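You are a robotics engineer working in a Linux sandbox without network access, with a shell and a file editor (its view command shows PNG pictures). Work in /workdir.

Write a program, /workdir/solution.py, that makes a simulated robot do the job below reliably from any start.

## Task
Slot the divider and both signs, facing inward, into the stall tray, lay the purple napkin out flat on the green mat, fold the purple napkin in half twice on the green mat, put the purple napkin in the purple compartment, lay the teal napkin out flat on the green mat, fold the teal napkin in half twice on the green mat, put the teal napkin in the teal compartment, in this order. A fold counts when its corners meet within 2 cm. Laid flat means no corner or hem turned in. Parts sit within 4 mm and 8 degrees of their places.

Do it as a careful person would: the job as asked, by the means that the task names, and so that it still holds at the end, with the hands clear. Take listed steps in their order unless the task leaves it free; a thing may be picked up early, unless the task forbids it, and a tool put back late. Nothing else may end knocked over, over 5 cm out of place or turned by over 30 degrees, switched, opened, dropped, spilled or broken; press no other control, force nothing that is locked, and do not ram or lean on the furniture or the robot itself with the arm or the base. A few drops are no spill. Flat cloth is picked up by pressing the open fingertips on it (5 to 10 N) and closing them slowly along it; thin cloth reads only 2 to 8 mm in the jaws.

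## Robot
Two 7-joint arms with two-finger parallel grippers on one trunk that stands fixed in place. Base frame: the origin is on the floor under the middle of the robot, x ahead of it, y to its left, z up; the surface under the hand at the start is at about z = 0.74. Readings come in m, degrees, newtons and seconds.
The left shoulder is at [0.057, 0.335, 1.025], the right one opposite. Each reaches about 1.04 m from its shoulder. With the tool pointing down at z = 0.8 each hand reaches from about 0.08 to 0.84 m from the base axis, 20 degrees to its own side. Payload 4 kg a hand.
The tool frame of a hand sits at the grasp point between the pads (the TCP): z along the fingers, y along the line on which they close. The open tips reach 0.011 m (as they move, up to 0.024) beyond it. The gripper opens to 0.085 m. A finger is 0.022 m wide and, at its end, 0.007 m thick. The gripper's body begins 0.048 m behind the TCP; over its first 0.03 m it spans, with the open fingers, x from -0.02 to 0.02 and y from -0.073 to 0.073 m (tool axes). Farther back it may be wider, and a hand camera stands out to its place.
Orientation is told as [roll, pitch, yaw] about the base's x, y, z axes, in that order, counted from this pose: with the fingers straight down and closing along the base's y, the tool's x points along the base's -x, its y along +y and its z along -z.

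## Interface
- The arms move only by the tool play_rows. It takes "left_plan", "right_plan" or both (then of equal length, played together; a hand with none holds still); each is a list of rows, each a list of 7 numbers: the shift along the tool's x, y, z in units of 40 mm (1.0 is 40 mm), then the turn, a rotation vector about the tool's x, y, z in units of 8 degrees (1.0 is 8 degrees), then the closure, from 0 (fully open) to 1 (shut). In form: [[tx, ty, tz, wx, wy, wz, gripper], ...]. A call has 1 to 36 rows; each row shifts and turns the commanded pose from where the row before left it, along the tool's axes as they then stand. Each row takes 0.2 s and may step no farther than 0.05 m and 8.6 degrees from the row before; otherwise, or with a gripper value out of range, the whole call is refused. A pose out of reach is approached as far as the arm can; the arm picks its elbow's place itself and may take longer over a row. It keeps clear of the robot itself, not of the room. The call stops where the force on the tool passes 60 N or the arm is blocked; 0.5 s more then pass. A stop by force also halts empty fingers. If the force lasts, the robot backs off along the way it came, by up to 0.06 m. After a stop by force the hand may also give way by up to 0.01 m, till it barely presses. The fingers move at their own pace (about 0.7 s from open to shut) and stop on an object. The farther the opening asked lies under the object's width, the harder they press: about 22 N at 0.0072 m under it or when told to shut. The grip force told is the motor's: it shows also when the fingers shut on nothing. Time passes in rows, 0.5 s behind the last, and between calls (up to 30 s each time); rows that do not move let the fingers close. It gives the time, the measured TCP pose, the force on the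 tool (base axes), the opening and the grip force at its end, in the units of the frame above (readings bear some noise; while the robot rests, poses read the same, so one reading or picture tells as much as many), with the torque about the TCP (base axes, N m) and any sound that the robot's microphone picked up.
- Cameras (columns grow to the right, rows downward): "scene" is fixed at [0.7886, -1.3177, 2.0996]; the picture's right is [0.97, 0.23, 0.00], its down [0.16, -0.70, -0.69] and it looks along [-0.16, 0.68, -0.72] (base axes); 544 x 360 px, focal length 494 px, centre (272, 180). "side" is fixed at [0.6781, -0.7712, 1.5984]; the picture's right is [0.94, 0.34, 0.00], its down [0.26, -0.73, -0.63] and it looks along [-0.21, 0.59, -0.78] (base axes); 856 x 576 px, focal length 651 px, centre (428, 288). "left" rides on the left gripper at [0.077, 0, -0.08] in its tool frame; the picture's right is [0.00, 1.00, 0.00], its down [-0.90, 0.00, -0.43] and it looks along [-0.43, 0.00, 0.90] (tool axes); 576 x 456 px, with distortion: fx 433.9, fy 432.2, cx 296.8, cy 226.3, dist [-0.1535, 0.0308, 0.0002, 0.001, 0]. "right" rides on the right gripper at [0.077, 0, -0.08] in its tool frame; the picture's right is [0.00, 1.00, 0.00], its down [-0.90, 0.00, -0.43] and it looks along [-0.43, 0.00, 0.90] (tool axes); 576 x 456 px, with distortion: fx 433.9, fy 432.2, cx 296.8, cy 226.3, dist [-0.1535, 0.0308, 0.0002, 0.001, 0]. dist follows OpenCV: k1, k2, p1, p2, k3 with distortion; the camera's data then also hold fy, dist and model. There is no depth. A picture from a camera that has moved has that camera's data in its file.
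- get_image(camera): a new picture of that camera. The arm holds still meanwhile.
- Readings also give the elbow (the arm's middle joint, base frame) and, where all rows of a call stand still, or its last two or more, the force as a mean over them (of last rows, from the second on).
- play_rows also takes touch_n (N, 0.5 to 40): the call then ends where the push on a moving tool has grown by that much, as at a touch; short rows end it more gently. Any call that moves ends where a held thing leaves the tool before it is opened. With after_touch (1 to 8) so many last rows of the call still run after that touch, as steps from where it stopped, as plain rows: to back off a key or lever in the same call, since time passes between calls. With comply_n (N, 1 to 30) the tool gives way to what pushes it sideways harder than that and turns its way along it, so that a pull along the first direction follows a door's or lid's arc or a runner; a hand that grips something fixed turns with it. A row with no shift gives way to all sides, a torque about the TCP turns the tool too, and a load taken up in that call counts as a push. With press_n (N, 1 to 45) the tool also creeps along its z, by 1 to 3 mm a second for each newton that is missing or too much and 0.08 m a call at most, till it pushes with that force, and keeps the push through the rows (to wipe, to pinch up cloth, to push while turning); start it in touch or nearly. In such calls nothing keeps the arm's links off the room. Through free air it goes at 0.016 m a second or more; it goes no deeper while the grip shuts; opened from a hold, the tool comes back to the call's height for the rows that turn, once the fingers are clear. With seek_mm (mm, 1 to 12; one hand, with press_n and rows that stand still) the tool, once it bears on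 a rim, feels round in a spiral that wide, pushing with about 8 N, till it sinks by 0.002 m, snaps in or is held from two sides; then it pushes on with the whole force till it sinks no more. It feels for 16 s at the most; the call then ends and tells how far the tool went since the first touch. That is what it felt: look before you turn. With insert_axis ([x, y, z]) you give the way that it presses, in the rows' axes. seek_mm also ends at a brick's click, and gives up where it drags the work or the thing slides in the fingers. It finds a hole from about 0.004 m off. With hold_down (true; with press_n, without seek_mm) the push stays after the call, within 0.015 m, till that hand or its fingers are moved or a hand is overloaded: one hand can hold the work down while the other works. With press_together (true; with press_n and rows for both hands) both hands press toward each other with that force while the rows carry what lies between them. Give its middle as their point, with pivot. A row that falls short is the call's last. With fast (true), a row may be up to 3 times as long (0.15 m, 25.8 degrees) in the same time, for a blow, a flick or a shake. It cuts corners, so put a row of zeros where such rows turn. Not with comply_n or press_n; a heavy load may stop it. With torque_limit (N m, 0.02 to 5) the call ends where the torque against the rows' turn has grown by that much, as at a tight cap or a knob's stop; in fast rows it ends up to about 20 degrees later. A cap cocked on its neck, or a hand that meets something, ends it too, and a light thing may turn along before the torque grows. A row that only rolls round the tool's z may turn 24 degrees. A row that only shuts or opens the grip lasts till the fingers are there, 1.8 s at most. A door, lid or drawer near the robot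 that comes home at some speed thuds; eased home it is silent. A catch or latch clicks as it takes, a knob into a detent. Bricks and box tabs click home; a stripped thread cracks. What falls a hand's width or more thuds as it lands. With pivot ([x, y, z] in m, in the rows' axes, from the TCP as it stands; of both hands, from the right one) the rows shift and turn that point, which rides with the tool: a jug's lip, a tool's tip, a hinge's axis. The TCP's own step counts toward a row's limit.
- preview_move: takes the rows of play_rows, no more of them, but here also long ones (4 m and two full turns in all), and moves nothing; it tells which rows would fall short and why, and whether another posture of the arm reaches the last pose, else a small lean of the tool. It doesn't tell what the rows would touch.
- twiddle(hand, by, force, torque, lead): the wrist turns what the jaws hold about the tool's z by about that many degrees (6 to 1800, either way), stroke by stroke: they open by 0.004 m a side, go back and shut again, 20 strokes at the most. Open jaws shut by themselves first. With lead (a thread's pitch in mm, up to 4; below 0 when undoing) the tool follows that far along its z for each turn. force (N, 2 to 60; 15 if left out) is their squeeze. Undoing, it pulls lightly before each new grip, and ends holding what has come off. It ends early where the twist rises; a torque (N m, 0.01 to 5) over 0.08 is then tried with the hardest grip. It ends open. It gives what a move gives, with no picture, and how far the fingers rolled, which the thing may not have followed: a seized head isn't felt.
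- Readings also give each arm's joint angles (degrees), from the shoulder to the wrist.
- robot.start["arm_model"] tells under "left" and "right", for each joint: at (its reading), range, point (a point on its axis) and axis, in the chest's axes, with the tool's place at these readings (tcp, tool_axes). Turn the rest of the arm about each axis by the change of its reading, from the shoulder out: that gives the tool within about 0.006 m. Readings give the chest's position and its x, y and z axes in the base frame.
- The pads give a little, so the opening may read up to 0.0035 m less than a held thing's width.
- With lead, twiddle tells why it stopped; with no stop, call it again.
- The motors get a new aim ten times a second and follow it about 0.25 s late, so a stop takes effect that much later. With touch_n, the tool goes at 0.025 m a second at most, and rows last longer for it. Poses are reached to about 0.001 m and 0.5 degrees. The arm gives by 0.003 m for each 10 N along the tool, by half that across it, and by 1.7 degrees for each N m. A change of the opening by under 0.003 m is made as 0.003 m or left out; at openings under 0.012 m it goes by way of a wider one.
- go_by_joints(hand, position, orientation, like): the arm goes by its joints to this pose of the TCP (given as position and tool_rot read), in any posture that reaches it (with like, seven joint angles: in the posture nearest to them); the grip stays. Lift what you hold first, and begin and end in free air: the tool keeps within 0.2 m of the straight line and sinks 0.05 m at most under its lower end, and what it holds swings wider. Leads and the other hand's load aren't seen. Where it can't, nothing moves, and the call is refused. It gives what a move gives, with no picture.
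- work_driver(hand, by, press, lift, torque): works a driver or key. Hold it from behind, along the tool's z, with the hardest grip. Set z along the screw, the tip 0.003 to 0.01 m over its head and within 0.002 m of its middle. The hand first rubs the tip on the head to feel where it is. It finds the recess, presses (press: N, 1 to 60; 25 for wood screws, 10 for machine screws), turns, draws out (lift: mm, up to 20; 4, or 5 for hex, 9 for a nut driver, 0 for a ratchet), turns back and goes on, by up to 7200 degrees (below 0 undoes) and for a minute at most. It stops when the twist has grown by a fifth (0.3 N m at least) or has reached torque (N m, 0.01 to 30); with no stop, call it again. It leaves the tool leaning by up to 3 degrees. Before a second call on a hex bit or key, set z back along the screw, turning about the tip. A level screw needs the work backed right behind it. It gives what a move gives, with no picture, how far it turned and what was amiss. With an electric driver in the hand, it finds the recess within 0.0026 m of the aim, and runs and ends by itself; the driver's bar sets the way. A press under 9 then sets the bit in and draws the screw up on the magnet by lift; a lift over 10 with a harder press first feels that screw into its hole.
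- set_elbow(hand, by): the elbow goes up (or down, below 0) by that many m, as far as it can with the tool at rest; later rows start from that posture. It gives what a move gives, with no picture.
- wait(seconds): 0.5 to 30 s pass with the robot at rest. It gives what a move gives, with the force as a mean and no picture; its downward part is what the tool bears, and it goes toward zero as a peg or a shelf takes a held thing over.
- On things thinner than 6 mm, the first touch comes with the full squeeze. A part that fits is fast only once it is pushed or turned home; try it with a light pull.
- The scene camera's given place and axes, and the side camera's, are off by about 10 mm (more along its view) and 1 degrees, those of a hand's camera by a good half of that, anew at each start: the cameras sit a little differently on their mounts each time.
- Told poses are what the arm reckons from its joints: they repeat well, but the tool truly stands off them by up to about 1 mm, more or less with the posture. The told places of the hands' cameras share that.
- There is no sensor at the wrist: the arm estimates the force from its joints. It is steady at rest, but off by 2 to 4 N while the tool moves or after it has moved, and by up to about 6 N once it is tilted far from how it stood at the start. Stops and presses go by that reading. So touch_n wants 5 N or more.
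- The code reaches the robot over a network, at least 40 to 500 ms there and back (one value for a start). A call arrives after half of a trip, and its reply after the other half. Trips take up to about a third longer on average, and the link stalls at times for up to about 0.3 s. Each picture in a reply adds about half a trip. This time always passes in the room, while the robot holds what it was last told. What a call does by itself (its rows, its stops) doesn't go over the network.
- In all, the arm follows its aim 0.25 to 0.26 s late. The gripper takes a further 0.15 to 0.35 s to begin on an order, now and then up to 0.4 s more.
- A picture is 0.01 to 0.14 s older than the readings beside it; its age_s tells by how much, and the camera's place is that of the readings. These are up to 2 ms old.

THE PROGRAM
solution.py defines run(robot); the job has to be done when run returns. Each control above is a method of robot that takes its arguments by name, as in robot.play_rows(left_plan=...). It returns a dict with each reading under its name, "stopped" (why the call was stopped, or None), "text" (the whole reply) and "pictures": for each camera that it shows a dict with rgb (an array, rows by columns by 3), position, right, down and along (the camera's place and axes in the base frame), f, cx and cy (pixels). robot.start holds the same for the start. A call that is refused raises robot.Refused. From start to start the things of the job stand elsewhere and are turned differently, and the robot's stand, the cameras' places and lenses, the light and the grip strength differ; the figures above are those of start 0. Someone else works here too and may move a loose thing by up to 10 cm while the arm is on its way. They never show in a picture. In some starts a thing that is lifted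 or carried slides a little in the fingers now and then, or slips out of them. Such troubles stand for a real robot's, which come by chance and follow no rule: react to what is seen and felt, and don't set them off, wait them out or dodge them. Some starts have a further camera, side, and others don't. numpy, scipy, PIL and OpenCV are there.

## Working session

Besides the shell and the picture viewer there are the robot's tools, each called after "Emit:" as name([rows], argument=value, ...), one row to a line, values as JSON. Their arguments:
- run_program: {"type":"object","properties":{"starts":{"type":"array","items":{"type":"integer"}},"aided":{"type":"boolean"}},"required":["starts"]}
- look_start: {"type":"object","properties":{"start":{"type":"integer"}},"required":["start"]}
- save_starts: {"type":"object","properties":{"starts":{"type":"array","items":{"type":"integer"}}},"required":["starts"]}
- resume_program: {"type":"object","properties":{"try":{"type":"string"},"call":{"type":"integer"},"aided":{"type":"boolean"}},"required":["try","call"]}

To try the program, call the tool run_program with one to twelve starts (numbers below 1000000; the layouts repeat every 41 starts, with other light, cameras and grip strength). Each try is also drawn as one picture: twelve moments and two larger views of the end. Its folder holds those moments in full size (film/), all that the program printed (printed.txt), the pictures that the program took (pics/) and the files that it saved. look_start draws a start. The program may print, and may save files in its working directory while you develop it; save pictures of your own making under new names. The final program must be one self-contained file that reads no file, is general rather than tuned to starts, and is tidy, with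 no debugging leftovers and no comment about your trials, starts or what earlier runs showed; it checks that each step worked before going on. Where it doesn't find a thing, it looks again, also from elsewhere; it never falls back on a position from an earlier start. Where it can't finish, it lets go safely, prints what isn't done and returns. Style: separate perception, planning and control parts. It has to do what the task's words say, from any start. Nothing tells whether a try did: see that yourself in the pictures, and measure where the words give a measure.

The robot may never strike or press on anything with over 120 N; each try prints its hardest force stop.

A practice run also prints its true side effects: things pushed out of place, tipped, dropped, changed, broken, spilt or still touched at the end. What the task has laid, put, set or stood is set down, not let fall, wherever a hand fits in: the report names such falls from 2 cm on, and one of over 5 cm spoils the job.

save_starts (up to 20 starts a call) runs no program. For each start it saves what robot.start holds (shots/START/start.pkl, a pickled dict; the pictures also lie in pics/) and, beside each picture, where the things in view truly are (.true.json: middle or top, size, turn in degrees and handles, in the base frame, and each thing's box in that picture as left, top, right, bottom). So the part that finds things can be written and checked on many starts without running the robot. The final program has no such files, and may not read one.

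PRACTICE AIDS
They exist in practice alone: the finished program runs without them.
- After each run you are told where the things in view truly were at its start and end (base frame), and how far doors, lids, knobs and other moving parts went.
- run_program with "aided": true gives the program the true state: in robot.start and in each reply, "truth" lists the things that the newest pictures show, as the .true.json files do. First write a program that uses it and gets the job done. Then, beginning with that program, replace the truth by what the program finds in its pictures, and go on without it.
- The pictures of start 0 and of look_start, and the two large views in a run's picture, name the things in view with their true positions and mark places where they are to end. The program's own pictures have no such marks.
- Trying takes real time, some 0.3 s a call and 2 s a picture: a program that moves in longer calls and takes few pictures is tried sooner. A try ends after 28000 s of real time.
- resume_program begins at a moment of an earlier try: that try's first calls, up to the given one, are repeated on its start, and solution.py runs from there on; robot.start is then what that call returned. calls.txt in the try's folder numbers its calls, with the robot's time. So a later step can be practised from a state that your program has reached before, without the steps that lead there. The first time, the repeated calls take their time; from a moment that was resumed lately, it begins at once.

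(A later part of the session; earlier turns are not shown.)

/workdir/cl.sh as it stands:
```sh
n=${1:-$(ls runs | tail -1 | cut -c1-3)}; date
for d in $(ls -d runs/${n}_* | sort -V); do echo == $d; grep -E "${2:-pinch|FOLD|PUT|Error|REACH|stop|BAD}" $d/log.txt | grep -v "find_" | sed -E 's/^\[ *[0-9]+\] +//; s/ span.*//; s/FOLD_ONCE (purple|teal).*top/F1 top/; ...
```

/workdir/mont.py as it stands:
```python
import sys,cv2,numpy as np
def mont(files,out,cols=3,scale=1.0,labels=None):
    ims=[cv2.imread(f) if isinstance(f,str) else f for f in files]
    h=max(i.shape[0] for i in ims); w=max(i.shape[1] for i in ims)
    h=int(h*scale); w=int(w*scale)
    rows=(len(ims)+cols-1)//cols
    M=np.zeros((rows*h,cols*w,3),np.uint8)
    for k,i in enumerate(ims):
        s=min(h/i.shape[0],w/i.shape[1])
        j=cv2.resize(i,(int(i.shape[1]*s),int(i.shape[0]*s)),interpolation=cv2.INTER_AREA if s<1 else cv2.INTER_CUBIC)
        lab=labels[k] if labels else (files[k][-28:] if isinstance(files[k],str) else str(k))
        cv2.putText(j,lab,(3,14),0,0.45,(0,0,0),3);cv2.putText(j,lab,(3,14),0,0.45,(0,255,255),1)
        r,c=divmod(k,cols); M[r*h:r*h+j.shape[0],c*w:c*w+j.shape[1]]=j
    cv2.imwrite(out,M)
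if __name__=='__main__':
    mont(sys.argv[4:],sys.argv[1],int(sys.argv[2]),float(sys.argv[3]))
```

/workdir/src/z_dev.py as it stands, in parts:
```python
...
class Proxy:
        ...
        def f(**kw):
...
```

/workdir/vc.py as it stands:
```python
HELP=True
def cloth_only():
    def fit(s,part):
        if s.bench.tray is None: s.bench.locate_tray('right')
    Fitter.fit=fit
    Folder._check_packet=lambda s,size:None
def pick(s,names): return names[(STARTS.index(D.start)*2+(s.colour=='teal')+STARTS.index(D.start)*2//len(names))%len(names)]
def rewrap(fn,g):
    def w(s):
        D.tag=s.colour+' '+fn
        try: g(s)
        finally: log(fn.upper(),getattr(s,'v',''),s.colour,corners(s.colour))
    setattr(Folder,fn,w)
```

Emit:
run_program(starts=[0,9,10,11,12,14,17,19,20,21,22,23], aided=true)

```text
start 0: the program ran to its end; ended at 332 s after 161 calls; force stops 0; side effects: none; picture: runs/025_start0/film.png
truly, at the start (base frame, m): plywood divider middle [0.717, -0.116, 0.767], turned -87.0 degrees; stall sign middle [0.671, -0.07, 0.776], turned -87.0 degrees; stall sign middle [0.675, -0.166, 0.776], turned -87.0 degrees; purple napkin middle [0.42, 0.29, 0.74], its own corners [[0.28, 0.43, 0.74], [0.28, 0.15, 0.74], [0.56, 0.15, 0.74], [0.56, 0.43, 0.74]], 100% lying open; green mat top [0.45, -0.035, 0.74], turned -90.0 degrees; purple compartment top [0.38, -0.37, 0.745], turned -90.0 degrees; teal napkin middle [0.72, 0.29, 0.74], its own corners [[0.58, 0.43, 0.74], [0.58, 0.15, 0.74], [0.86, 0.15, 0.74], [0.86, 0.43, 0.74]], 100% lying open; teal compartment top [0.571, -0.37, 0.745], turned -90.0 degrees; stall tray middle [0.485, -0.37, 0.757], turned -90.0 degrees
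truly, at the end (base frame, m): plywood divider middle [0.717, -0.116, 0.767], turned -87.0 degrees; stall sign middle [0.671, -0.07, 0.776], turned -87.0 degrees; stall sign middle [0.675, -0.166, 0.776], turned -87.0 degrees; purple napkin middle [0.386, -0.36, 0.756], its own corners [[0.317, -0.314, 0.745], [0.353, -0.308, 0.745], [0.348, -0.286, 0.746], [0.348, -0.284, 0.748]], 21% lying open; green mat top [0.45, -0.035, 0.74], turned -90.0 degrees; purple compartment top [0.381, -0.37, 0.745], turned -90.0 degrees; teal napkin middle [0.574, -0.372, 0.748], its own corners [[0.506, -0.314, 0.747], [0.502, -0.319, 0.745], [0.496, -0.317, 0.746], [0.509, -0.311, 0.746]], 23% lying open; teal compartment top [0.572, -0.37, 0.745], turned -90.0 degrees; stall tray middle [0.485, -0.37, 0.757], turned -90.0 degrees

start 9: the program ran to its end; ended at 339 s after 155 calls; force stops 0; side effects: none; picture: runs/025_start9/film.png
truly, at the start (base frame, m): plywood divider middle [0.713, -0.058, 0.767], turned -89.0 degrees; stall sign middle [0.669, -0.01, 0.776], turned -89.0 degrees; stall sign middle [0.67, -0.106, 0.776], turned -89.0 degrees; purple napkin middle [0.42, 0.34, 0.74], its own corners [[0.28, 0.48, 0.74], [0.28, 0.2, 0.74], [0.56, 0.2, 0.74], [0.56, 0.48, 0.74]], 100% lying open; green mat top [0.45, 0.015, 0.74], turned -90.0 degrees; purple compartment top [0.38, -0.32, 0.745], turned -90.0 degrees; teal napkin middle [0.72, 0.34, 0.74], its own corners [[0.58, 0.48, 0.74], [0.58, 0.2, 0.74], [0.86, 0.2, 0.74], [0.86, 0.48, 0.74]], 100% lying open; teal compartment top [0.571, -0.32, 0.745], turned -90.0 degrees; stall tray middle [0.485, -0.32, 0.757], turned -90.0 degrees; sign block middle [0.691, -0.058, 0.75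], turned -89.0 degrees
truly, at the end (base frame, m): plywood divider middle [0.713, -0.058, 0.767], turned -89.0 degrees; stall sign middle [0.669, -0.01, 0.776], turned -89.0 degrees; stall sign middle [0.67, -0.106, 0.776], turned -89.0 degrees; purple napkin middle [0.378, -0.32, 0.751], its own corners [[0.313, -0.261, 0.747], [0.326, -0.259, 0.745], [0.314, -0.255, 0.746], [0.32, -0.257, 0.746]], 21% lying open; green mat top [0.45, 0.015, 0.74], turned -90.0 degrees; purple compartment top [0.38, -0.32, 0.745], turned -90.0 degrees; teal napkin middle [0.573, -0.332, 0.751], its own corners [[0.499, -0.292, 0.746], [0.504, -0.277, 0.745], [0.501, -0.273, 0.746], [0.515, -0.281, 0.746]], 21% lying open; teal compartment top [0.571, -0.32, 0.745], turned -90.0 degrees; stall tray middle [0.485, -0.32, 0.757], turned -90.0 degrees

start 10: the program ran to its end; ended at 381 s after 159 calls; force stops 0; side effects: none; picture: runs/025_start10/film.png
truly, at the start (base frame, m): plywood divider middle [0.712, -0.179, 0.767], turned -104.0 degrees; stall sign middle [0.68, -0.122, 0.776], turned -104.0 degrees; stall sign middle [0.658, -0.215, 0.776], turned -104.0 degrees; purple napkin middle [0.42, 0.24, 0.74], its own corners [[0.28, 0.38, 0.74], [0.28, 0.1, 0.74], [0.56, 0.1, 0.74], [0.56, 0.38, 0.74]], 100% lying open; green mat top [0.45, -0.085, 0.74], turned -90.0 degrees; purple compartment top [0.38, -0.42, 0.745], turned -90.0 degrees; teal napkin middle [0.72, 0.24, 0.74], its own corners [[0.58, 0.38, 0.74], [0.58, 0.1, 0.74], [0.86, 0.1, 0.74], [0.86, 0.38, 0.74]], 100% lying open; teal compartment top [0.571, -0.42, 0.745], turned -90.0 degrees; sign block middle [0.69, -0.173, 0.75], turned -104.0 degrees; stall tray middle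 [0.485, -0.42, 0.757], turned -90.0 degrees
truly, at the end (base frame, m): plywood divider middle [0.712, -0.179, 0.767], turned -104.0 degrees; stall sign middle [0.68, -0.122, 0.776], turned -104.0 degrees; stall sign middle [0.658, -0.215, 0.776], turned -104.0 degrees; purple napkin middle [0.386, -0.429, 0.752], its own corners [[0.313, -0.374, 0.745], [0.349, -0.357, 0.746], [0.328, -0.362, 0.745], [0.325, -0.367, 0.746]], 20% lying open; green mat top [0.45, -0.085, 0.74], turned -90.0 degrees; purple compartment top [0.381, -0.42, 0.745], turned -90.0 degrees; teal napkin middle [0.568, -0.408, 0.755], its own corners [[0.497, -0.363, 0.745], [0.512, -0.358, 0.745], [0.518, -0.328, 0.745], [0.517, -0.332, 0.746]], 24% lying open; teal compartment top [0.572, -0.42, 0.745], turned -90.0 degrees; stall tray middle [0.485, -0.42, 0.757], turned -90.0 degrees

start 11: the program ran to its end; ended at 316 s after 148 calls; force stops 0; side effects: none; picture: runs/025_start11/film.png
truly, at the start (base frame, m): plywood divider middle [0.658, -0.113, 0.767], turned -85.0 degrees; stall sign middle [0.61, -0.069, 0.776], turned -85.0 degrees; stall sign middle [0.619, -0.164, 0.776], turned -85.0 degrees; purple napkin middle [0.385, 0.296, 0.74], its own corners [[0.247, 0.438, 0.74], [0.243, 0.158, 0.74], [0.523, 0.154, 0.74], [0.527, 0.434, 0.74]], 100% lying open; green mat top [0.4, -0.035, 0.74], turned -90.0 degrees; purple compartment top [0.331, -0.37, 0.745], turned -90.0 degrees; teal napkin middle [0.67, 0.29, 0.74], its own corners [[0.53, 0.43, 0.74], [0.53, 0.15, 0.74], [0.81, 0.15, 0.74], [0.81, 0.43, 0.74]], 100% lying open; teal compartment top [0.522, -0.37, 0.745], turned -90.0 degrees; sign block middle [0.637, -0.115, 0.75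], turned -85.0 degrees; stall tray middle [0.435, -0.37, 0.757], turned -90.0 degrees
truly, at the end (base frame, m): plywood divider middle [0.658, -0.113, 0.767], turned -85.0 degrees; stall sign middle [0.61, -0.069, 0.776], turned -85.0 degrees; stall sign middle [0.619, -0.164, 0.776], turned -85.0 degrees; purple napkin middle [0.337, -0.387, 0.753], its own corners [[0.26, -0.345, 0.76], [0.275, -0.348, 0.756], [0.262, -0.344, 0.756], [0.293, -0.311, 0.751]], 20% lying open; green mat top [0.4, -0.035, 0.74], turned -90.0 degrees; purple compartment top [0.331, -0.37, 0.745], turned -90.0 degrees; teal napkin middle [0.52, -0.327, 0.768], its own corners [[0.439, -0.324, 0.746], [0.456, -0.312, 0.745], [0.464, -0.231, 0.762], [0.571, -0.21, 0.777]], 31% lying open; teal compartment top [0.522, -0.37, 0.745], turned -90.0 degrees; stall tray middle [0.435, -0.37, 0.757], turned -90.0 degrees

start 12: the program ran to its end; ended at 414 s after 161 calls; force stops 0; side effects: none; picture: runs/025_start12/film.png
truly, at the start (base frame, m): plywood divider middle [0.657, -0.117, 0.767], turned -96.0 degrees; stall sign middle [0.618, -0.065, 0.776], turned -96.0 degrees; stall sign middle [0.608, -0.16, 0.776], turned -96.0 degrees; purple napkin middle [0.37, 0.29, 0.74], its own corners [[0.23, 0.43, 0.74], [0.23, 0.15, 0.74], [0.51, 0.15, 0.74], [0.51, 0.43, 0.74]], 100% lying open; green mat top [0.4, -0.035, 0.74], turned -90.0 degrees; purple compartment top [0.33, -0.37, 0.745], turned -90.0 degrees; teal napkin middle [0.67, 0.29, 0.74], its own corners [[0.53, 0.43, 0.74], [0.53, 0.15, 0.74], [0.81, 0.15, 0.74], [0.81, 0.43, 0.74]], 100% lying open; teal compartment top [0.521, -0.37, 0.745], turned -90.0 degrees; stall tray middle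 [0.435, -0.37, 0.757], turned -90.0 degrees; sign block middle [0.635, -0.115, 0.75], turned -96.0 degrees
truly, at the end (base frame, m): plywood divider middle [0.657, -0.117, 0.767], turned -96.0 degrees; stall sign middle [0.618, -0.065, 0.776], turned -96.0 degrees; stall sign middle [0.608, -0.16, 0.776], turned -96.0 degrees; purple napkin middle [0.333, -0.366, 0.751], its own corners [[0.26, -0.313, 0.746], [0.266, -0.314, 0.745], [0.279, -0.29, 0.745], [0.277, -0.292, 0.746]], 24% lying open; green mat top [0.4, -0.035, 0.74], turned -90.0 degrees; purple compartment top [0.331, -0.37, 0.745], turned -90.0 degrees; teal napkin middle [0.525, -0.379, 0.749], its own corners [[0.455, -0.325, 0.747], [0.456, -0.314, 0.745], [0.457, -0.314, 0.746], [0.463, -0.32, 0.746]], 23% lying open; teal compartment top [0.522, -0.37, 0.745], turned -90.0 degrees; stall tray middle [0.435, -0.37, 0.757], turned -90.0 degrees

start 14: the program ran to its end; ended at 401 s after 157 calls; force stops 0; side effects: none; picture: runs/025_start14/film.png
truly, at the start (base frame, m): plywood divider middle [0.663, 0.003, 0.767], turned -86.0 degrees; stall sign middle [0.616, 0.047, 0.776], turned -86.0 degrees; stall sign middle [0.623, -0.048, 0.776], turned -86.0 degrees; purple napkin middle [0.37, 0.39, 0.74], its own corners [[0.23, 0.53, 0.74], [0.23, 0.25, 0.74], [0.51, 0.25, 0.74], [0.51, 0.53, 0.74]], 100% lying open; green mat top [0.4, 0.065, 0.74], turned -90.0 degrees; purple compartment top [0.331, -0.27, 0.745], turned -90.0 degrees; teal napkin middle [0.67, 0.39, 0.74], its own corners [[0.53, 0.53, 0.74], [0.53, 0.25, 0.74], [0.81, 0.25, 0.74], [0.81, 0.53, 0.74]], 100% lying open; teal compartment top [0.522, -0.27, 0.745], turned -90.0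 degrees; stall tray middle [0.435, -0.27, 0.757], turned -90.0 degrees; sign block middle [0.641, 0.001, 0.75], turned -86.0 degrees
truly, at the end (base frame, m): plywood divider middle [0.663, 0.003, 0.767], turned -86.0 degrees; stall sign middle [0.616, 0.047, 0.776], turned -86.0 degrees; stall sign middle [0.623, -0.048, 0.776], turned -86.0 degrees; purple napkin middle [0.33, -0.238, 0.763], its own corners [[0.238, -0.237, 0.757], [0.249, -0.213, 0.746], [0.294, -0.137, 0.754], [0.386, -0.18, 0.819]], 30% lying open; green mat top [0.4, 0.065, 0.74], turned -90.0 degrees; purple compartment top [0.331, -0.27, 0.745], turned -90.0 degrees; teal napkin middle [0.522, -0.268, 0.749], its own corners [[0.462, -0.204, 0.747], [0.454, -0.21, 0.745], [0.447, -0.208, 0.746], [0.458, -0.205, 0.746]], 24% lying open; teal compartment top [0.522, -0.27, 0.745], turned -90.0 degrees; stall tray middle [0.435, -0.27, 0.757], turned -90.0 degrees

start 17: the program ran to its end; ended at 340 s after 152 calls; force stops 0; side effects: none; picture: runs/025_start17/film.png
truly, at the start (base frame, m): plywood divider middle [0.662, -0.124, 0.767], turned -103.0 degrees; stall sign middle [0.63, -0.068, 0.776], turned -103.0 degrees; stall sign middle [0.609, -0.161, 0.776], turned -103.0 degrees; purple napkin middle [0.37, 0.29, 0.74], its own corners [[0.23, 0.43, 0.74], [0.23, 0.15, 0.74], [0.51, 0.15, 0.74], [0.51, 0.43, 0.74]], 100% lying open; green mat top [0.4, -0.035, 0.74], turned -90.0 degrees; purple compartment top [0.33, -0.37, 0.745], turned -90.0 degrees; teal napkin middle [0.67, 0.29, 0.74], its own corners [[0.53, 0.43, 0.74], [0.53, 0.15, 0.74], [0.81, 0.15, 0.74], [0.81, 0.43, 0.74]], 100% lying open; teal compartment top [0.521,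 -0.37, 0.745], turned -90.0 degrees; sign block middle [0.641, -0.119, 0.75], turned -103.0 degrees; stall tray middle [0.435, -0.37, 0.757], turned -90.0 degrees
truly, at the end (base frame, m): plywood divider middle [0.662, -0.124, 0.767], turned -103.0 degrees; stall sign middle [0.63, -0.068, 0.776], turned -103.0 degrees; stall sign middle [0.609, -0.161, 0.776], turned -103.0 degrees; purple napkin middle [0.329, -0.371, 0.753], its own corners [[0.26, -0.328, 0.747], [0.273, -0.301, 0.745], [0.259, -0.309, 0.745], [0.265, -0.32, 0.746]], 20% lying open; green mat top [0.4, -0.035, 0.74], turned -90.0 degrees; purple compartment top [0.331, -0.371, 0.745], turned -90.0 degrees; teal napkin middle [0.521, -0.373, 0.748], its own corners [[0.441, -0.324, 0.747], [0.448, -0.324, 0.745], [0.448, -0.319, 0.746], [0.449, -0.314, 0.746]], 24% lying open; teal compartment top [0.522, -0.37, 0.745], turned -90.0 degrees; stall tray middle [0.436, -0.37, 0.757], turned -90.0 degrees

start 19: the program ran to its end; ended at 348 s after 157 calls; force stops 0; side effects: none; picture: runs/025_start19/film.png
truly, at the start (base frame, m): plywood divider middle [0.713, -0.063, 0.767], turned -90.0 degrees; stall sign middle [0.669, -0.014, 0.776], turned -90.0 degrees; stall sign middle [0.668, -0.11, 0.776], turned -90.0 degrees; purple napkin middle [0.42, 0.34, 0.74], its own corners [[0.28, 0.48, 0.74], [0.28, 0.2, 0.74], [0.56, 0.2, 0.74], [0.56, 0.48, 0.74]], 100% lying open; green mat top [0.45, 0.015, 0.74], turned -90.0 degrees; purple compartment top [0.38, -0.32, 0.745], turned -90.0 degrees; teal napkin middle [0.72, 0.34, 0.74], its own corners [[0.58, 0.48, 0.74], [0.58, 0.2, 0.74], [0.86, 0.2, 0.74], [0.86, 0.48, 0.74]], 100% lying open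; teal compartment top [0.571, -0.32, 0.745], turned -90.0 degrees; stall tray middle [0.485, -0.32, 0.757], turned -90.0 degrees; sign block middle [0.691, -0.063, 0.75], turned -90.0 degrees
truly, at the end (base frame, m): plywood divider middle [0.713, -0.063, 0.767], turned -90.0 degrees; stall sign middle [0.669, -0.014, 0.776], turned -90.0 degrees; stall sign middle [0.668, -0.11, 0.776], turned -90.0 degrees; purple napkin middle [0.381, -0.318, 0.748], its own corners [[0.309, -0.262, 0.747], [0.313, -0.257, 0.745], [0.311, -0.255, 0.746], [0.319, -0.252, 0.746]], 24% lying open; green mat top [0.45, 0.015, 0.74], turned -90.0 degrees; purple compartment top [0.381, -0.32, 0.745], turned -90.0 degrees; teal napkin middle [0.574, -0.309, 0.756], its own corners [[0.509, -0.255, 0.746], [0.525, -0.25, 0.746], [0.537, -0.228, 0.756], [0.533, -0.23, 0.757]], 23% lying open; teal compartment top [0.572, -0.32, 0.745], turned -90.0 degrees; stall tray middle [0.485, -0.32, 0.757], turned -90.0 degrees

start 20: the program ran to its end; ended at 317 s after 148 calls; force stops 0; side effects: none; picture: runs/025_start20/film.png
truly, at the start (base frame, m): plywood divider middle [0.708, -0.056, 0.767], turned -84.0 degrees; stall sign middle [0.659, -0.013, 0.776], turned -84.0 degrees; stall sign middle [0.67, -0.108, 0.776], turned -84.0 degrees; purple napkin middle [0.42, 0.34, 0.74], its own corners [[0.28, 0.48, 0.74], [0.28, 0.2, 0.74], [0.56, 0.2, 0.74], [0.56, 0.48, 0.74]], 100% lying open; green mat top [0.45, 0.015, 0.74], turned -90.0 degrees; purple compartment top [0.381, -0.32, 0.745], turned -90.0 degrees; teal napkin middle [0.72, 0.34, 0.74], its own corners [[0.58, 0.48, 0.74], [0.58, 0.2, 0.74], [0.86, 0.2, 0.74], [0.86, 0.48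, 0.74]], 100% lying open; teal compartment top [0.572, -0.32, 0.745], turned -90.0 degrees; stall tray middle [0.485, -0.32, 0.757], turned -90.0 degrees
truly, at the end (base frame, m): plywood divider middle [0.708, -0.056, 0.767], turned -84.0 degrees; stall sign middle [0.659, -0.013, 0.776], turned -84.0 degrees; stall sign middle [0.67, -0.108, 0.776], turned -84.0 degrees; purple napkin middle [0.391, -0.309, 0.753], its own corners [[0.309, -0.267, 0.748], [0.32, -0.259, 0.745], [0.336, -0.236, 0.748], [0.328, -0.241, 0.749]], 26% lying open; green mat top [0.45, 0.015, 0.74], turned -90.0 degrees; purple compartment top [0.381, -0.32, 0.745], turned -90.0 degrees; teal napkin middle [0.571, -0.319, 0.749], its own corners [[0.499, -0.268, 0.747], [0.504, -0.26, 0.745], [0.496, -0.26, 0.746], [0.501, -0.258, 0.746]], 23% lying open; teal compartment top [0.572, -0.32, 0.745], turned -90.0 degrees; stall tray middle [0.485, -0.32, 0.757], turned -90.0 degrees

start 21: the program ran to its end; ended at 346 s after 155 calls; force stops 0; side effects: none; picture: runs/025_start21/film.png
truly, at the start (base frame, m): plywood divider middle [0.712, -0.062, 0.767], turned -90.0 degrees; stall sign middle [0.668, -0.014, 0.776], turned -90.0 degrees; stall sign middle [0.668, -0.11, 0.776], turned -90.0 degrees; purple napkin middle [0.42, 0.34, 0.74], its own corners [[0.28, 0.48, 0.74], [0.28, 0.2, 0.74], [0.56, 0.2, 0.74], [0.56, 0.48, 0.74]], 100% lying open; green mat top [0.45, 0.015, 0.74], turned -90.0 degrees; purple compartment top [0.38, -0.32, 0.745], turned -90.0 degrees; teal napkin middle [0.72, 0.34, 0.74], its own corners [[0.58, 0.48, 0.74], [0.58, 0.2, 0.74], [0.86, 0.2, 0.74], [0.86, 0.48, 0.74]], 100% lying open; teal compartment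 top [0.571, -0.32, 0.745], turned -90.0 degrees; sign block middle [0.69, -0.062, 0.75], turned -90.0 degrees; stall tray middle [0.485, -0.32, 0.757], turned -90.0 degrees
truly, at the end (base frame, m): plywood divider middle [0.712, -0.062, 0.767], turned -90.0 degrees; stall sign middle [0.668, -0.014, 0.776], turned -90.0 degrees; stall sign middle [0.668, -0.11, 0.776], turned -90.0 degrees; purple napkin middle [0.383, -0.321, 0.749], its own corners [[0.311, -0.263, 0.747], [0.318, -0.262, 0.745], [0.319, -0.254, 0.745], [0.315, -0.259, 0.746]], 23% lying open; green mat top [0.45, 0.015, 0.74], turned -90.0 degrees; purple compartment top [0.38, -0.32, 0.745], turned -90.0 degrees; teal napkin middle [0.573, -0.331, 0.751], its own corners [[0.512, -0.276, 0.747], [0.517, -0.272, 0.745], [0.515, -0.254, 0.745], [0.513, -0.275, 0.747]], 21% lying open; teal compartment top [0.571, -0.32, 0.745], turned -90.0 degrees; stall tray middle [0.485, -0.32, 0.757], turned -90.0 degrees

start 22: the program ran to its end; ended at 326 s after 156 calls; force stops 0; side effects: none; picture: runs/025_start22/film.png
truly, at the start (base frame, m): plywood divider middle [0.715, -0.147, 0.767], turned -87.0 degrees; stall sign middle [0.669, -0.101, 0.776], turned -87.0 degrees; stall sign middle [0.673, -0.197, 0.776], turned -87.0 degrees; purple napkin middle [0.433, 0.24, 0.74], its own corners [[0.294, 0.381, 0.74], [0.292, 0.101, 0.74], [0.572, 0.099, 0.74], [0.574, 0.379, 0.74]], 100% lying open; green mat top [0.45, -0.085, 0.74], turned -90.0 degrees; purple compartment top [0.38, -0.42, 0.745], turned -90.0 degrees; teal napkin middle [0.72, 0.24, 0.74], its own corners [[0.58, 0.38, 0.74], [0.58, 0.1, 0.74], [0.86, 0.1, 0.74], [0.86, 0.38, 0.74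]], 100% lying open; teal compartment top [0.571, -0.42, 0.745], turned -90.0 degrees; stall tray middle [0.485, -0.42, 0.757], turned -90.0 degrees
truly, at the end (base frame, m): plywood divider middle [0.715, -0.147, 0.767], turned -87.0 degrees; stall sign middle [0.669, -0.101, 0.776], turned -87.0 degrees; stall sign middle [0.673, -0.197, 0.776], turned -87.0 degrees; purple napkin middle [0.386, -0.418, 0.749], its own corners [[0.313, -0.363, 0.757], [0.321, -0.357, 0.745], [0.315, -0.357, 0.746], [0.326, -0.349, 0.746]], 24% lying open; green mat top [0.45, -0.085, 0.74], turned -90.0 degrees; purple compartment top [0.38, -0.42, 0.745], turned -90.0 degrees; teal napkin middle [0.57, -0.425, 0.75], its own corners [[0.5, -0.367, 0.747], [0.513, -0.365, 0.745], [0.499, -0.363, 0.747], [0.5, -0.368, 0.747]], 23% lying open; teal compartment top [0.571, -0.42, 0.745], turned -90.0 degrees; stall tray middle [0.485, -0.42, 0.757], turned -90.0 degrees

start 23: the program ran to its end; ended at 306 s after 148 calls; force stops 0; side effects: none; picture: runs/025_start23/film.png
truly, at the start (base frame, m): plywood divider middle [0.662, -0.045, 0.767], turned -90.0 degrees; stall sign middle [0.618, 0.003, 0.776], turned -90.0 degrees; stall sign middle [0.618, -0.093, 0.776], turned -90.0 degrees; purple napkin middle [0.382, 0.347, 0.74], its own corners [[0.245, 0.49, 0.74], [0.239, 0.21, 0.74], [0.519, 0.204, 0.74], [0.525, 0.484, 0.74]], 100% lying open; green mat top [0.4, 0.015, 0.74], turned -90.0 degrees; purple compartment top [0.33, -0.32, 0.745], turned -90.0 degrees; teal napkin middle [0.67, 0.34, 0.74], its own corners [[0.53, 0.48, 0.74], [0.53, 0.2, 0.74], [0.81, 0.2, 0.74], [0.81, 0.48, 0.74]], 100% lying open; teal compartment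 top [0.521, -0.32, 0.745], turned -90.0 degrees; sign block middle [0.64, -0.045, 0.75], turned -90.0 degrees; stall tray middle [0.435, -0.32, 0.757], turned -90.0 degrees
truly, at the end (base frame, m): plywood divider middle [0.662, -0.045, 0.767], turned -90.0 degrees; stall sign middle [0.618, 0.003, 0.776], turned -90.0 degrees; stall sign middle [0.618, -0.093, 0.776], turned -90.0 degrees; purple napkin middle [0.331, -0.324, 0.749], its own corners [[0.259, -0.276, 0.748], [0.259, -0.265, 0.745], [0.258, -0.264, 0.746], [0.261, -0.271, 0.747]], 23% lying open; green mat top [0.4, 0.015, 0.74], turned -90.0 degrees; purple compartment top [0.33, -0.32, 0.745], turned -90.0 degrees; teal napkin middle [0.52, -0.318, 0.748], its own corners [[0.448, -0.262, 0.746], [0.458, -0.259, 0.745], [0.447, -0.259, 0.746], [0.448, -0.259, 0.746]], 23% lying open; teal compartment top [0.521, -0.32, 0.745], turned -90.0 degrees; stall tray middle [0.435, -0.32, 0.757], turned -90.0 degrees
```

```bash
cd /workdir && bash cl.sh
```

```text
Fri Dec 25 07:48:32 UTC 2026
== runs/025_start0
pinch [2, 2] F1 top 8 GAP 2 pinch [37] F2 A  (-7,-6,1) (-3,-3,0) (5,4,1) (5,5,1) top 29 GAP 17 pinch [17] ST  (-24,-16,5) (11,-10,5) (6,12,6) (6,14,8) top 43 GAP 43
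 pinch [17, 17] F1 top 8 GAP 1 pinch [51] F2 B  (2,2,2) (-2,-6,0) (-3,0,0) (4,3,0) top 26 GAP 12 pinch [27] ST  (2,1,7) (-1,-3,5) (-7,-1,6) (5,4,6) top 31 GAP 14
 
== runs/025_start9
pinch [16, 16] F1 top 9 GAP 2 stop 62 stopped in row 4 (right hand): the held thing left the tool; the comma pinch [19] F2 C  (-3,-1,2) (5,-2,0) (-1,3,1) (0,1,1) top 26 GAP 9 pinch [19] ST  (-5,-3,7) (7,-1,5) (-4,3,6) (1,1,6) top 29 GAP 13
 pinch [19, 16] F1 top 11 GAP 1 pinch [24] F2 D  (-9,-7,2) (1,0,1) (4,9,2) (4,-1,2) top 36 GAP 21 pinch [19] ST  (-5,-11,6) (0,3,5) (-3,7,6) (10,0,6) top 38 GAP 19
 
== runs/025_start10
pinch [16, 16] F1 top 12 GAP 5 pinch [32] F2 B  (-20,-7,0) (25,3,1) (3,4,0) (-8,0,0) top 27 GAP 47 pinch [2] ST  (-15,-9,5) (20,8,6) (0,3,5) (-3,-2,6) top 34 GAP 39
 pinch [16, 16] F1 top 8 GAP 4 stop 130 stopped in row 4 (right hand): the held thing left the tool; the comma pinch [2] F2 C  (-2,0,1) (0,-4,0) (3,5,1) (-1,0,1) top 28 GAP 10 pinch [2] ST  (-14,-17,5) (1,-12,5) (7,17,5) (6,13,6) top 41 GAP 40
 
== runs/025_start11
pinch [2, 16] F1 top 10 GAP 1 pinch [2] F2 D  (-8,-3,1) (-3,-9,0) (-8,-4,0) (20,18,1) top 44 GAP 37 pinch [24] ST  (-12,-8,20) (2,-11,16) (-10,-7,16) (20,25,11) top 48 GAP 48
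 pinch [16, 2] F1 top 9 GAP 5 pinch [16] F2 A  (-30,-5,10) (-19,-3,8) (-21,-50,3) (73,58,9) top 46 GAP 144 pinch [16] ST  (-43,-54,6) (-26,-42,5) (-18,38,22) (88,59,37) top 64 GAP 177
 
== runs/025_start12
pinch [17, 2] F1 top 9 GAP 3 stop 66 stopped in row 3 (right hand): the held thing left the tool; the comma pinch [2] F2 C  (-6,-2,1) (0,-5,0) (9,6,1) (-2,1,1) top 28 GAP 18 pinch [2] ST  (-10,-10,6) (-4,-11,5) (8,12,5) (6,10,6) top 35 GAP 29
 pinch [17, 2] F1 top 8 GAP 3 pinch [29] F2 D  (-2,-3,1) (0,1,0) (0,3,0) (1,-1,1) top 21 GAP 7 pinch [23] ST  (-2,-6,7) (-1,4,5) (0,4,6) (5,-1,6) top 26 GAP 11
 
== runs/025_start14
pinch [22, 22] F1 top 8 GAP 1 pinch [22] F2 A  (-30,9,10) (-24,9,13) (-5,-46,2) (59,25,19) top 70 GAP 98 pinch [14] ST  (-53,-45,17) (-42,-21,6) (2,54,14) (94,11,79) top 79 GAP 170
 pinch [14, 22] F1 top 9 GAP 8 pinch [25] F2 B  (4,3,2) (0,-5,0) (-3,1,1) (0,1,1) top 29 GAP 10 pinch [36] ST  (6,2,7) (-1,-3,5) (-8,-1,6) (2,1,6) top 31 GAP 15
 
== runs/025_start17
pinch [15, 21] F1 top 11 GAP 2 pinch [21] F2 D  (-1,-2,1) (-7,-6,1) (5,10,0) (3,-1,1) top 24 GAP 20 pinch [27] ST  (-4,-13,7) (8,13,5) (-5,5,5) (0,-5,6) top 39 GAP 30
 pinch [21, 15] F1 top 7 GAP 1 pinch [21] F2 A  (-3,0,2) (-2,-7,0) (2,2,1) (3,5,1) top 20 GAP 14 pinch [15] ST  (-5,-3,7) (1,-3,5) (1,1,6) (2,6,6) top 24 GAP 12
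 
== runs/025_start19
pinch [19, 19] F1 top 10 GAP 1 pinch [23] F2 B  (-2,-1,2) (-1,-2,0) (1,2,0) (1,2,1) top 21 GAP 6 pinch [23] ST  (-4,-5,7) (0,0,5) (-2,1,6) (6,4,6) top 26 GAP 14
 pinch [19, 15] F1 top 8 GAP 2 stop 128 stopped in row 4 (right hand): the held thing left the tool; the comma pinch [19] F2 C  (-8,-5,1) (8,0,0) (5,5,1) (-4,-1,1) top 32 GAP 17 pinch [15] ST  (-17,-14,6) (-1,-9,6) (11,12,16) (7,10,17) top 61 GAP 40
 
== runs/025_start20
pinch [2, 2] F1 top 8 GAP 2 pinch [15] F2 A  (-10,-7,0) (-1,-3,0) (10,7,1) (2,2,0) top 24 GAP 25 pinch [27] ST  (-14,-16,8) (-3,-8,5) (12,14,8) (4,9,9) top 36 GAP 41
 pinch [15, 15] F1 top 14 GAP 8 pinch [24] F2 B  (3,0,2) (1,-2,0) (-3,1,1) (-1,1,1) top 26 GAP 6 pinch [2] ST  (-1,-6,7) (4,1,5) (-4,1,6) (1,3,6) top 27 GAP 10
 
== runs/025_start21
pinch [16, 16] F1 top 8 GAP 4 stop 62 stopped in row 4 (right hand): the held thing left the tool; the comma pinch [23] F2 C  (-5,-2,1) (2,-2,0) (8,6,0) (-4,-1,1) top 29 GAP 17 pinch [2] ST  (-4,-3,7) (2,-2,5) (3,5,5) (0,0,6) top 34 GAP 12
 pinch [23, 16] F1 top 11 GAP 4 pinch [44] F2 D  (-2,-5,2) (2,-3,0) (2,14,0) (-2,-4,2) top 27 GAP 20 pinch [29] ST  (-2,-6,7) (2,-2,5) (0,15,5) (-1,-5,7) top 29 GAP 22
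 
== runs/025_start22
pinch [17, 17] F1 top 11 GAP 2 pinch [36] F2 B  (-5,-5,11) (3,-1,0) (-2,0,1) (5,5,1) top 26 GAP 18 pinch [31] ST  (-5,-6,17) (2,0,5) (-3,0,6) (7,7,6) top 29 GAP 22
 pinch [2, 28] F1 top 9 GAP 3 stop 127 stopped in row 4 (right hand): the held thing left the tool; the comma pinch [25] F2 C  (-1,0,1) (6,-3,0) (-1,2,1) (-3,0,1) top 21 GAP 10 pinch [2] ST  (-3,-1,7) (10,0,5) (-4,2,7) (-3,-2,7) top 31 GAP 14
 
== runs/025_start23
pinch [15, 15] F1 top 8 GAP 5 pinch [19] F2 D  (2,-2,2) (-1,0,0) (0,4,0) (0,-2,2) top 18 GAP 7 pinch [15] ST  (0,-7,8) (0,4,5) (-1,5,6) (1,-2,7) top 30 GAP 12
 pinch [15, 15] F1 top 8 GAP 4 pinch [15] F2 A  (0,2,2) (4,-5,0) (-2,1,1) (-1,3,1) top 24 GAP 10 pinch [15] ST  (-2,-2,6) (7,0,5) (-3,0,6) (-2,0,6) top 26 GAP 11
 
```

```bash
cd /workdir
ls runs | grep -E '^02[01]' | head -30; for d in runs/020_*; do grep -iE "two|2h" $d/log.txt | cut -c1-220; done | head -20; grep -n "def fold2" -A32 runs/020_start0/solution.py 2>/dev/null | cut -c1-220 | head -70
```

```text
020_start20
020_start21
020_start22
020_start23
020_start24
020_start25
020_start27
020_start28
020_start29
020_start31
020_start32
020_start33
021_start0
021_start2
021_start34
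021_start35
021_start36
021_start37
021_start38
021_start39
021_start40
021_start5
021_start6
021_start7
```

```bash
cd /workdir && R=runs/025_start; python - <<'E'
import glob
from mont import mont
fs=[]
for s,k in ((0,1),(10,0),(19,0),(22,0),(21,1),(12,0)):
    a=sorted(glob.glob(f'runs/025_start{s}/*_ri_fold_twice.png')); b=sorted(glob.glob(f'runs/025_start{s}/*_ri_look_at_packet.png'))
    x=(a[-1] if k else a[1] if s==12 else a[0]); n=x.split('/')[-1][:3]
    fs.append((x,[y for y in b if y.split('/')[-1][:3]>n][0]))
mont([f[0] for f in fs[:3]]+[f[1] for f in fs[:3]]+[f[0] for f in fs[3:]]+[f[1] for f in fs[3:]],'v/a.png',3,0.8)
E
```

```text
(no output)
```

View /workdir/v/a.png

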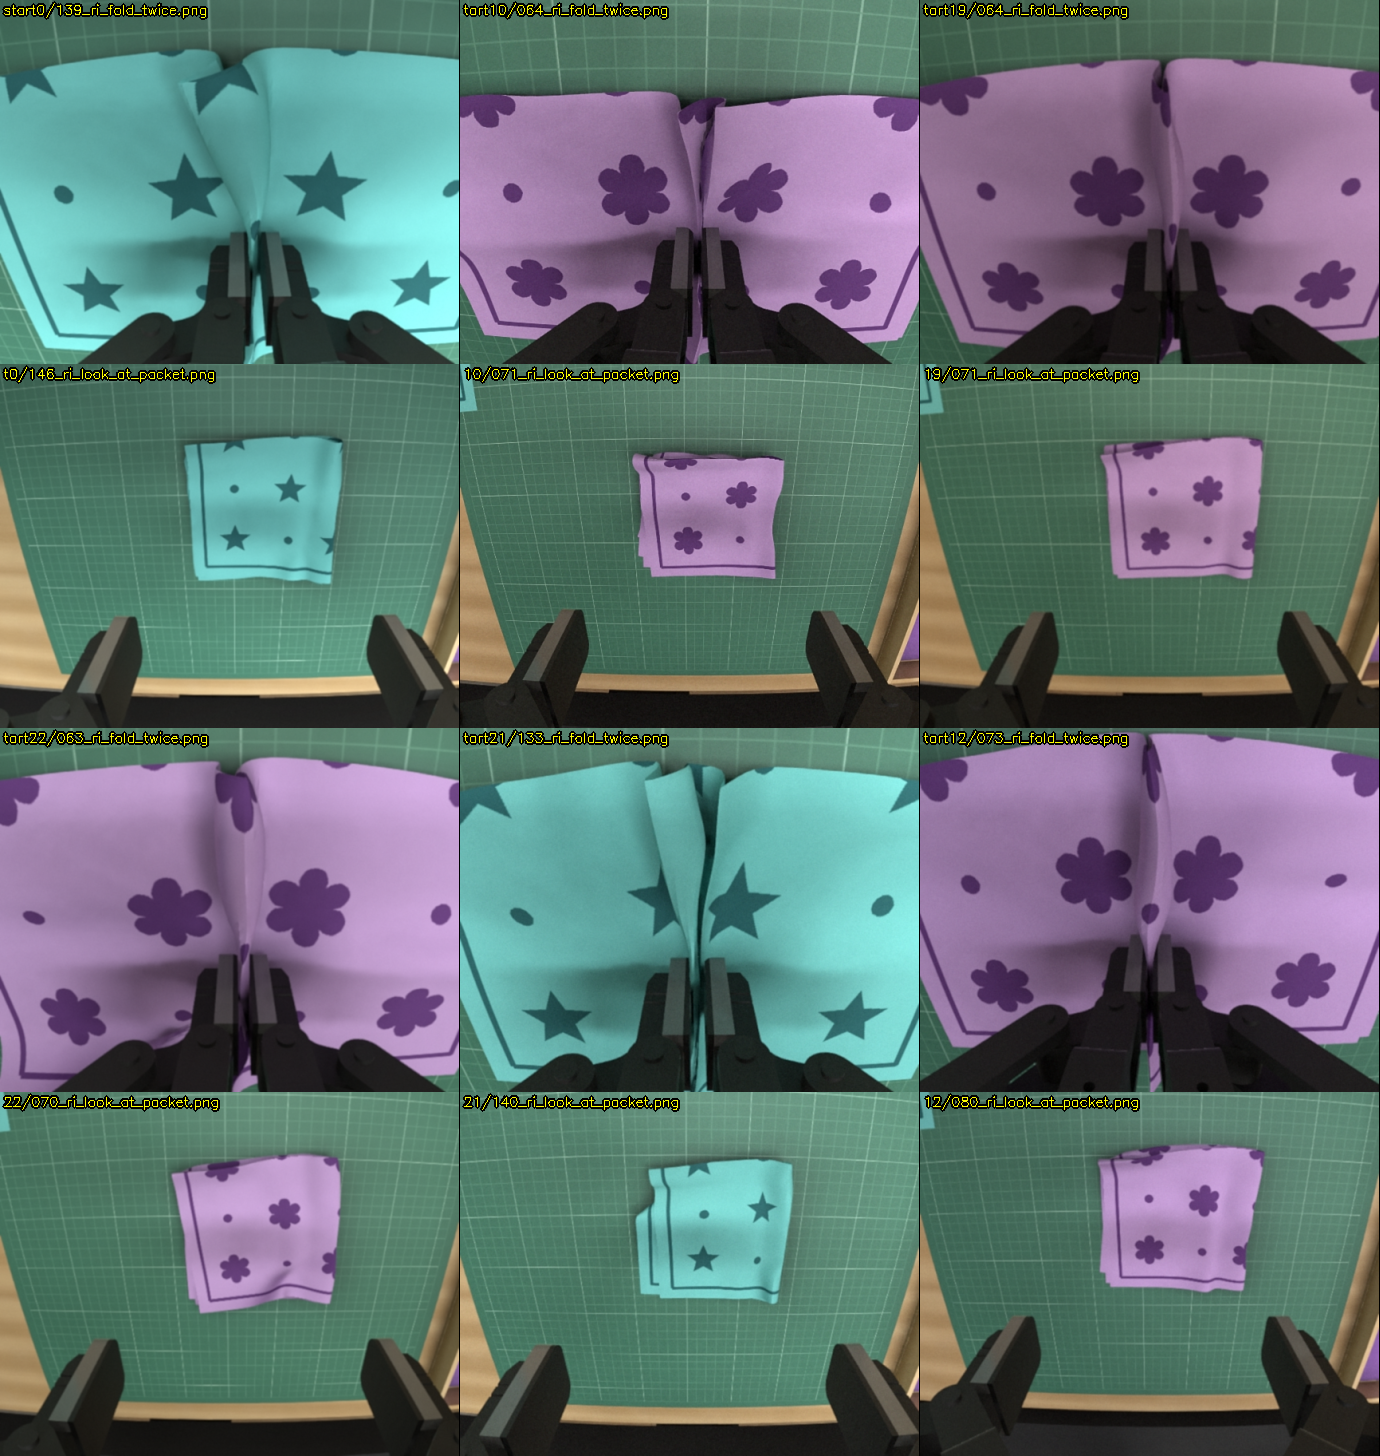

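```bash
cd /workdir && for d in runs/020_*; do grep -E "F2|fold2|f2" $d/log.txt | cut -c1-200; done | head -30; ls -la --time-style=+%H:%M ex1[4-8].py; grep -n "def fold2" -A30 ex16.py | cut -c1-240 | head -60
```

```text
-rw-r--r-- 1 agent agent 6454 04:33 ex14.py
-rw-r--r-- 1 agent agent 1149 04:55 ex15.py
-rw-r--r-- 1 agent agent 5352 05:05 ex16.py
-rw-r--r-- 1 agent agent 4940 05:32 ex17.py
-rw-r--r-- 1 agent agent 5313 06:03 ex18.py
```

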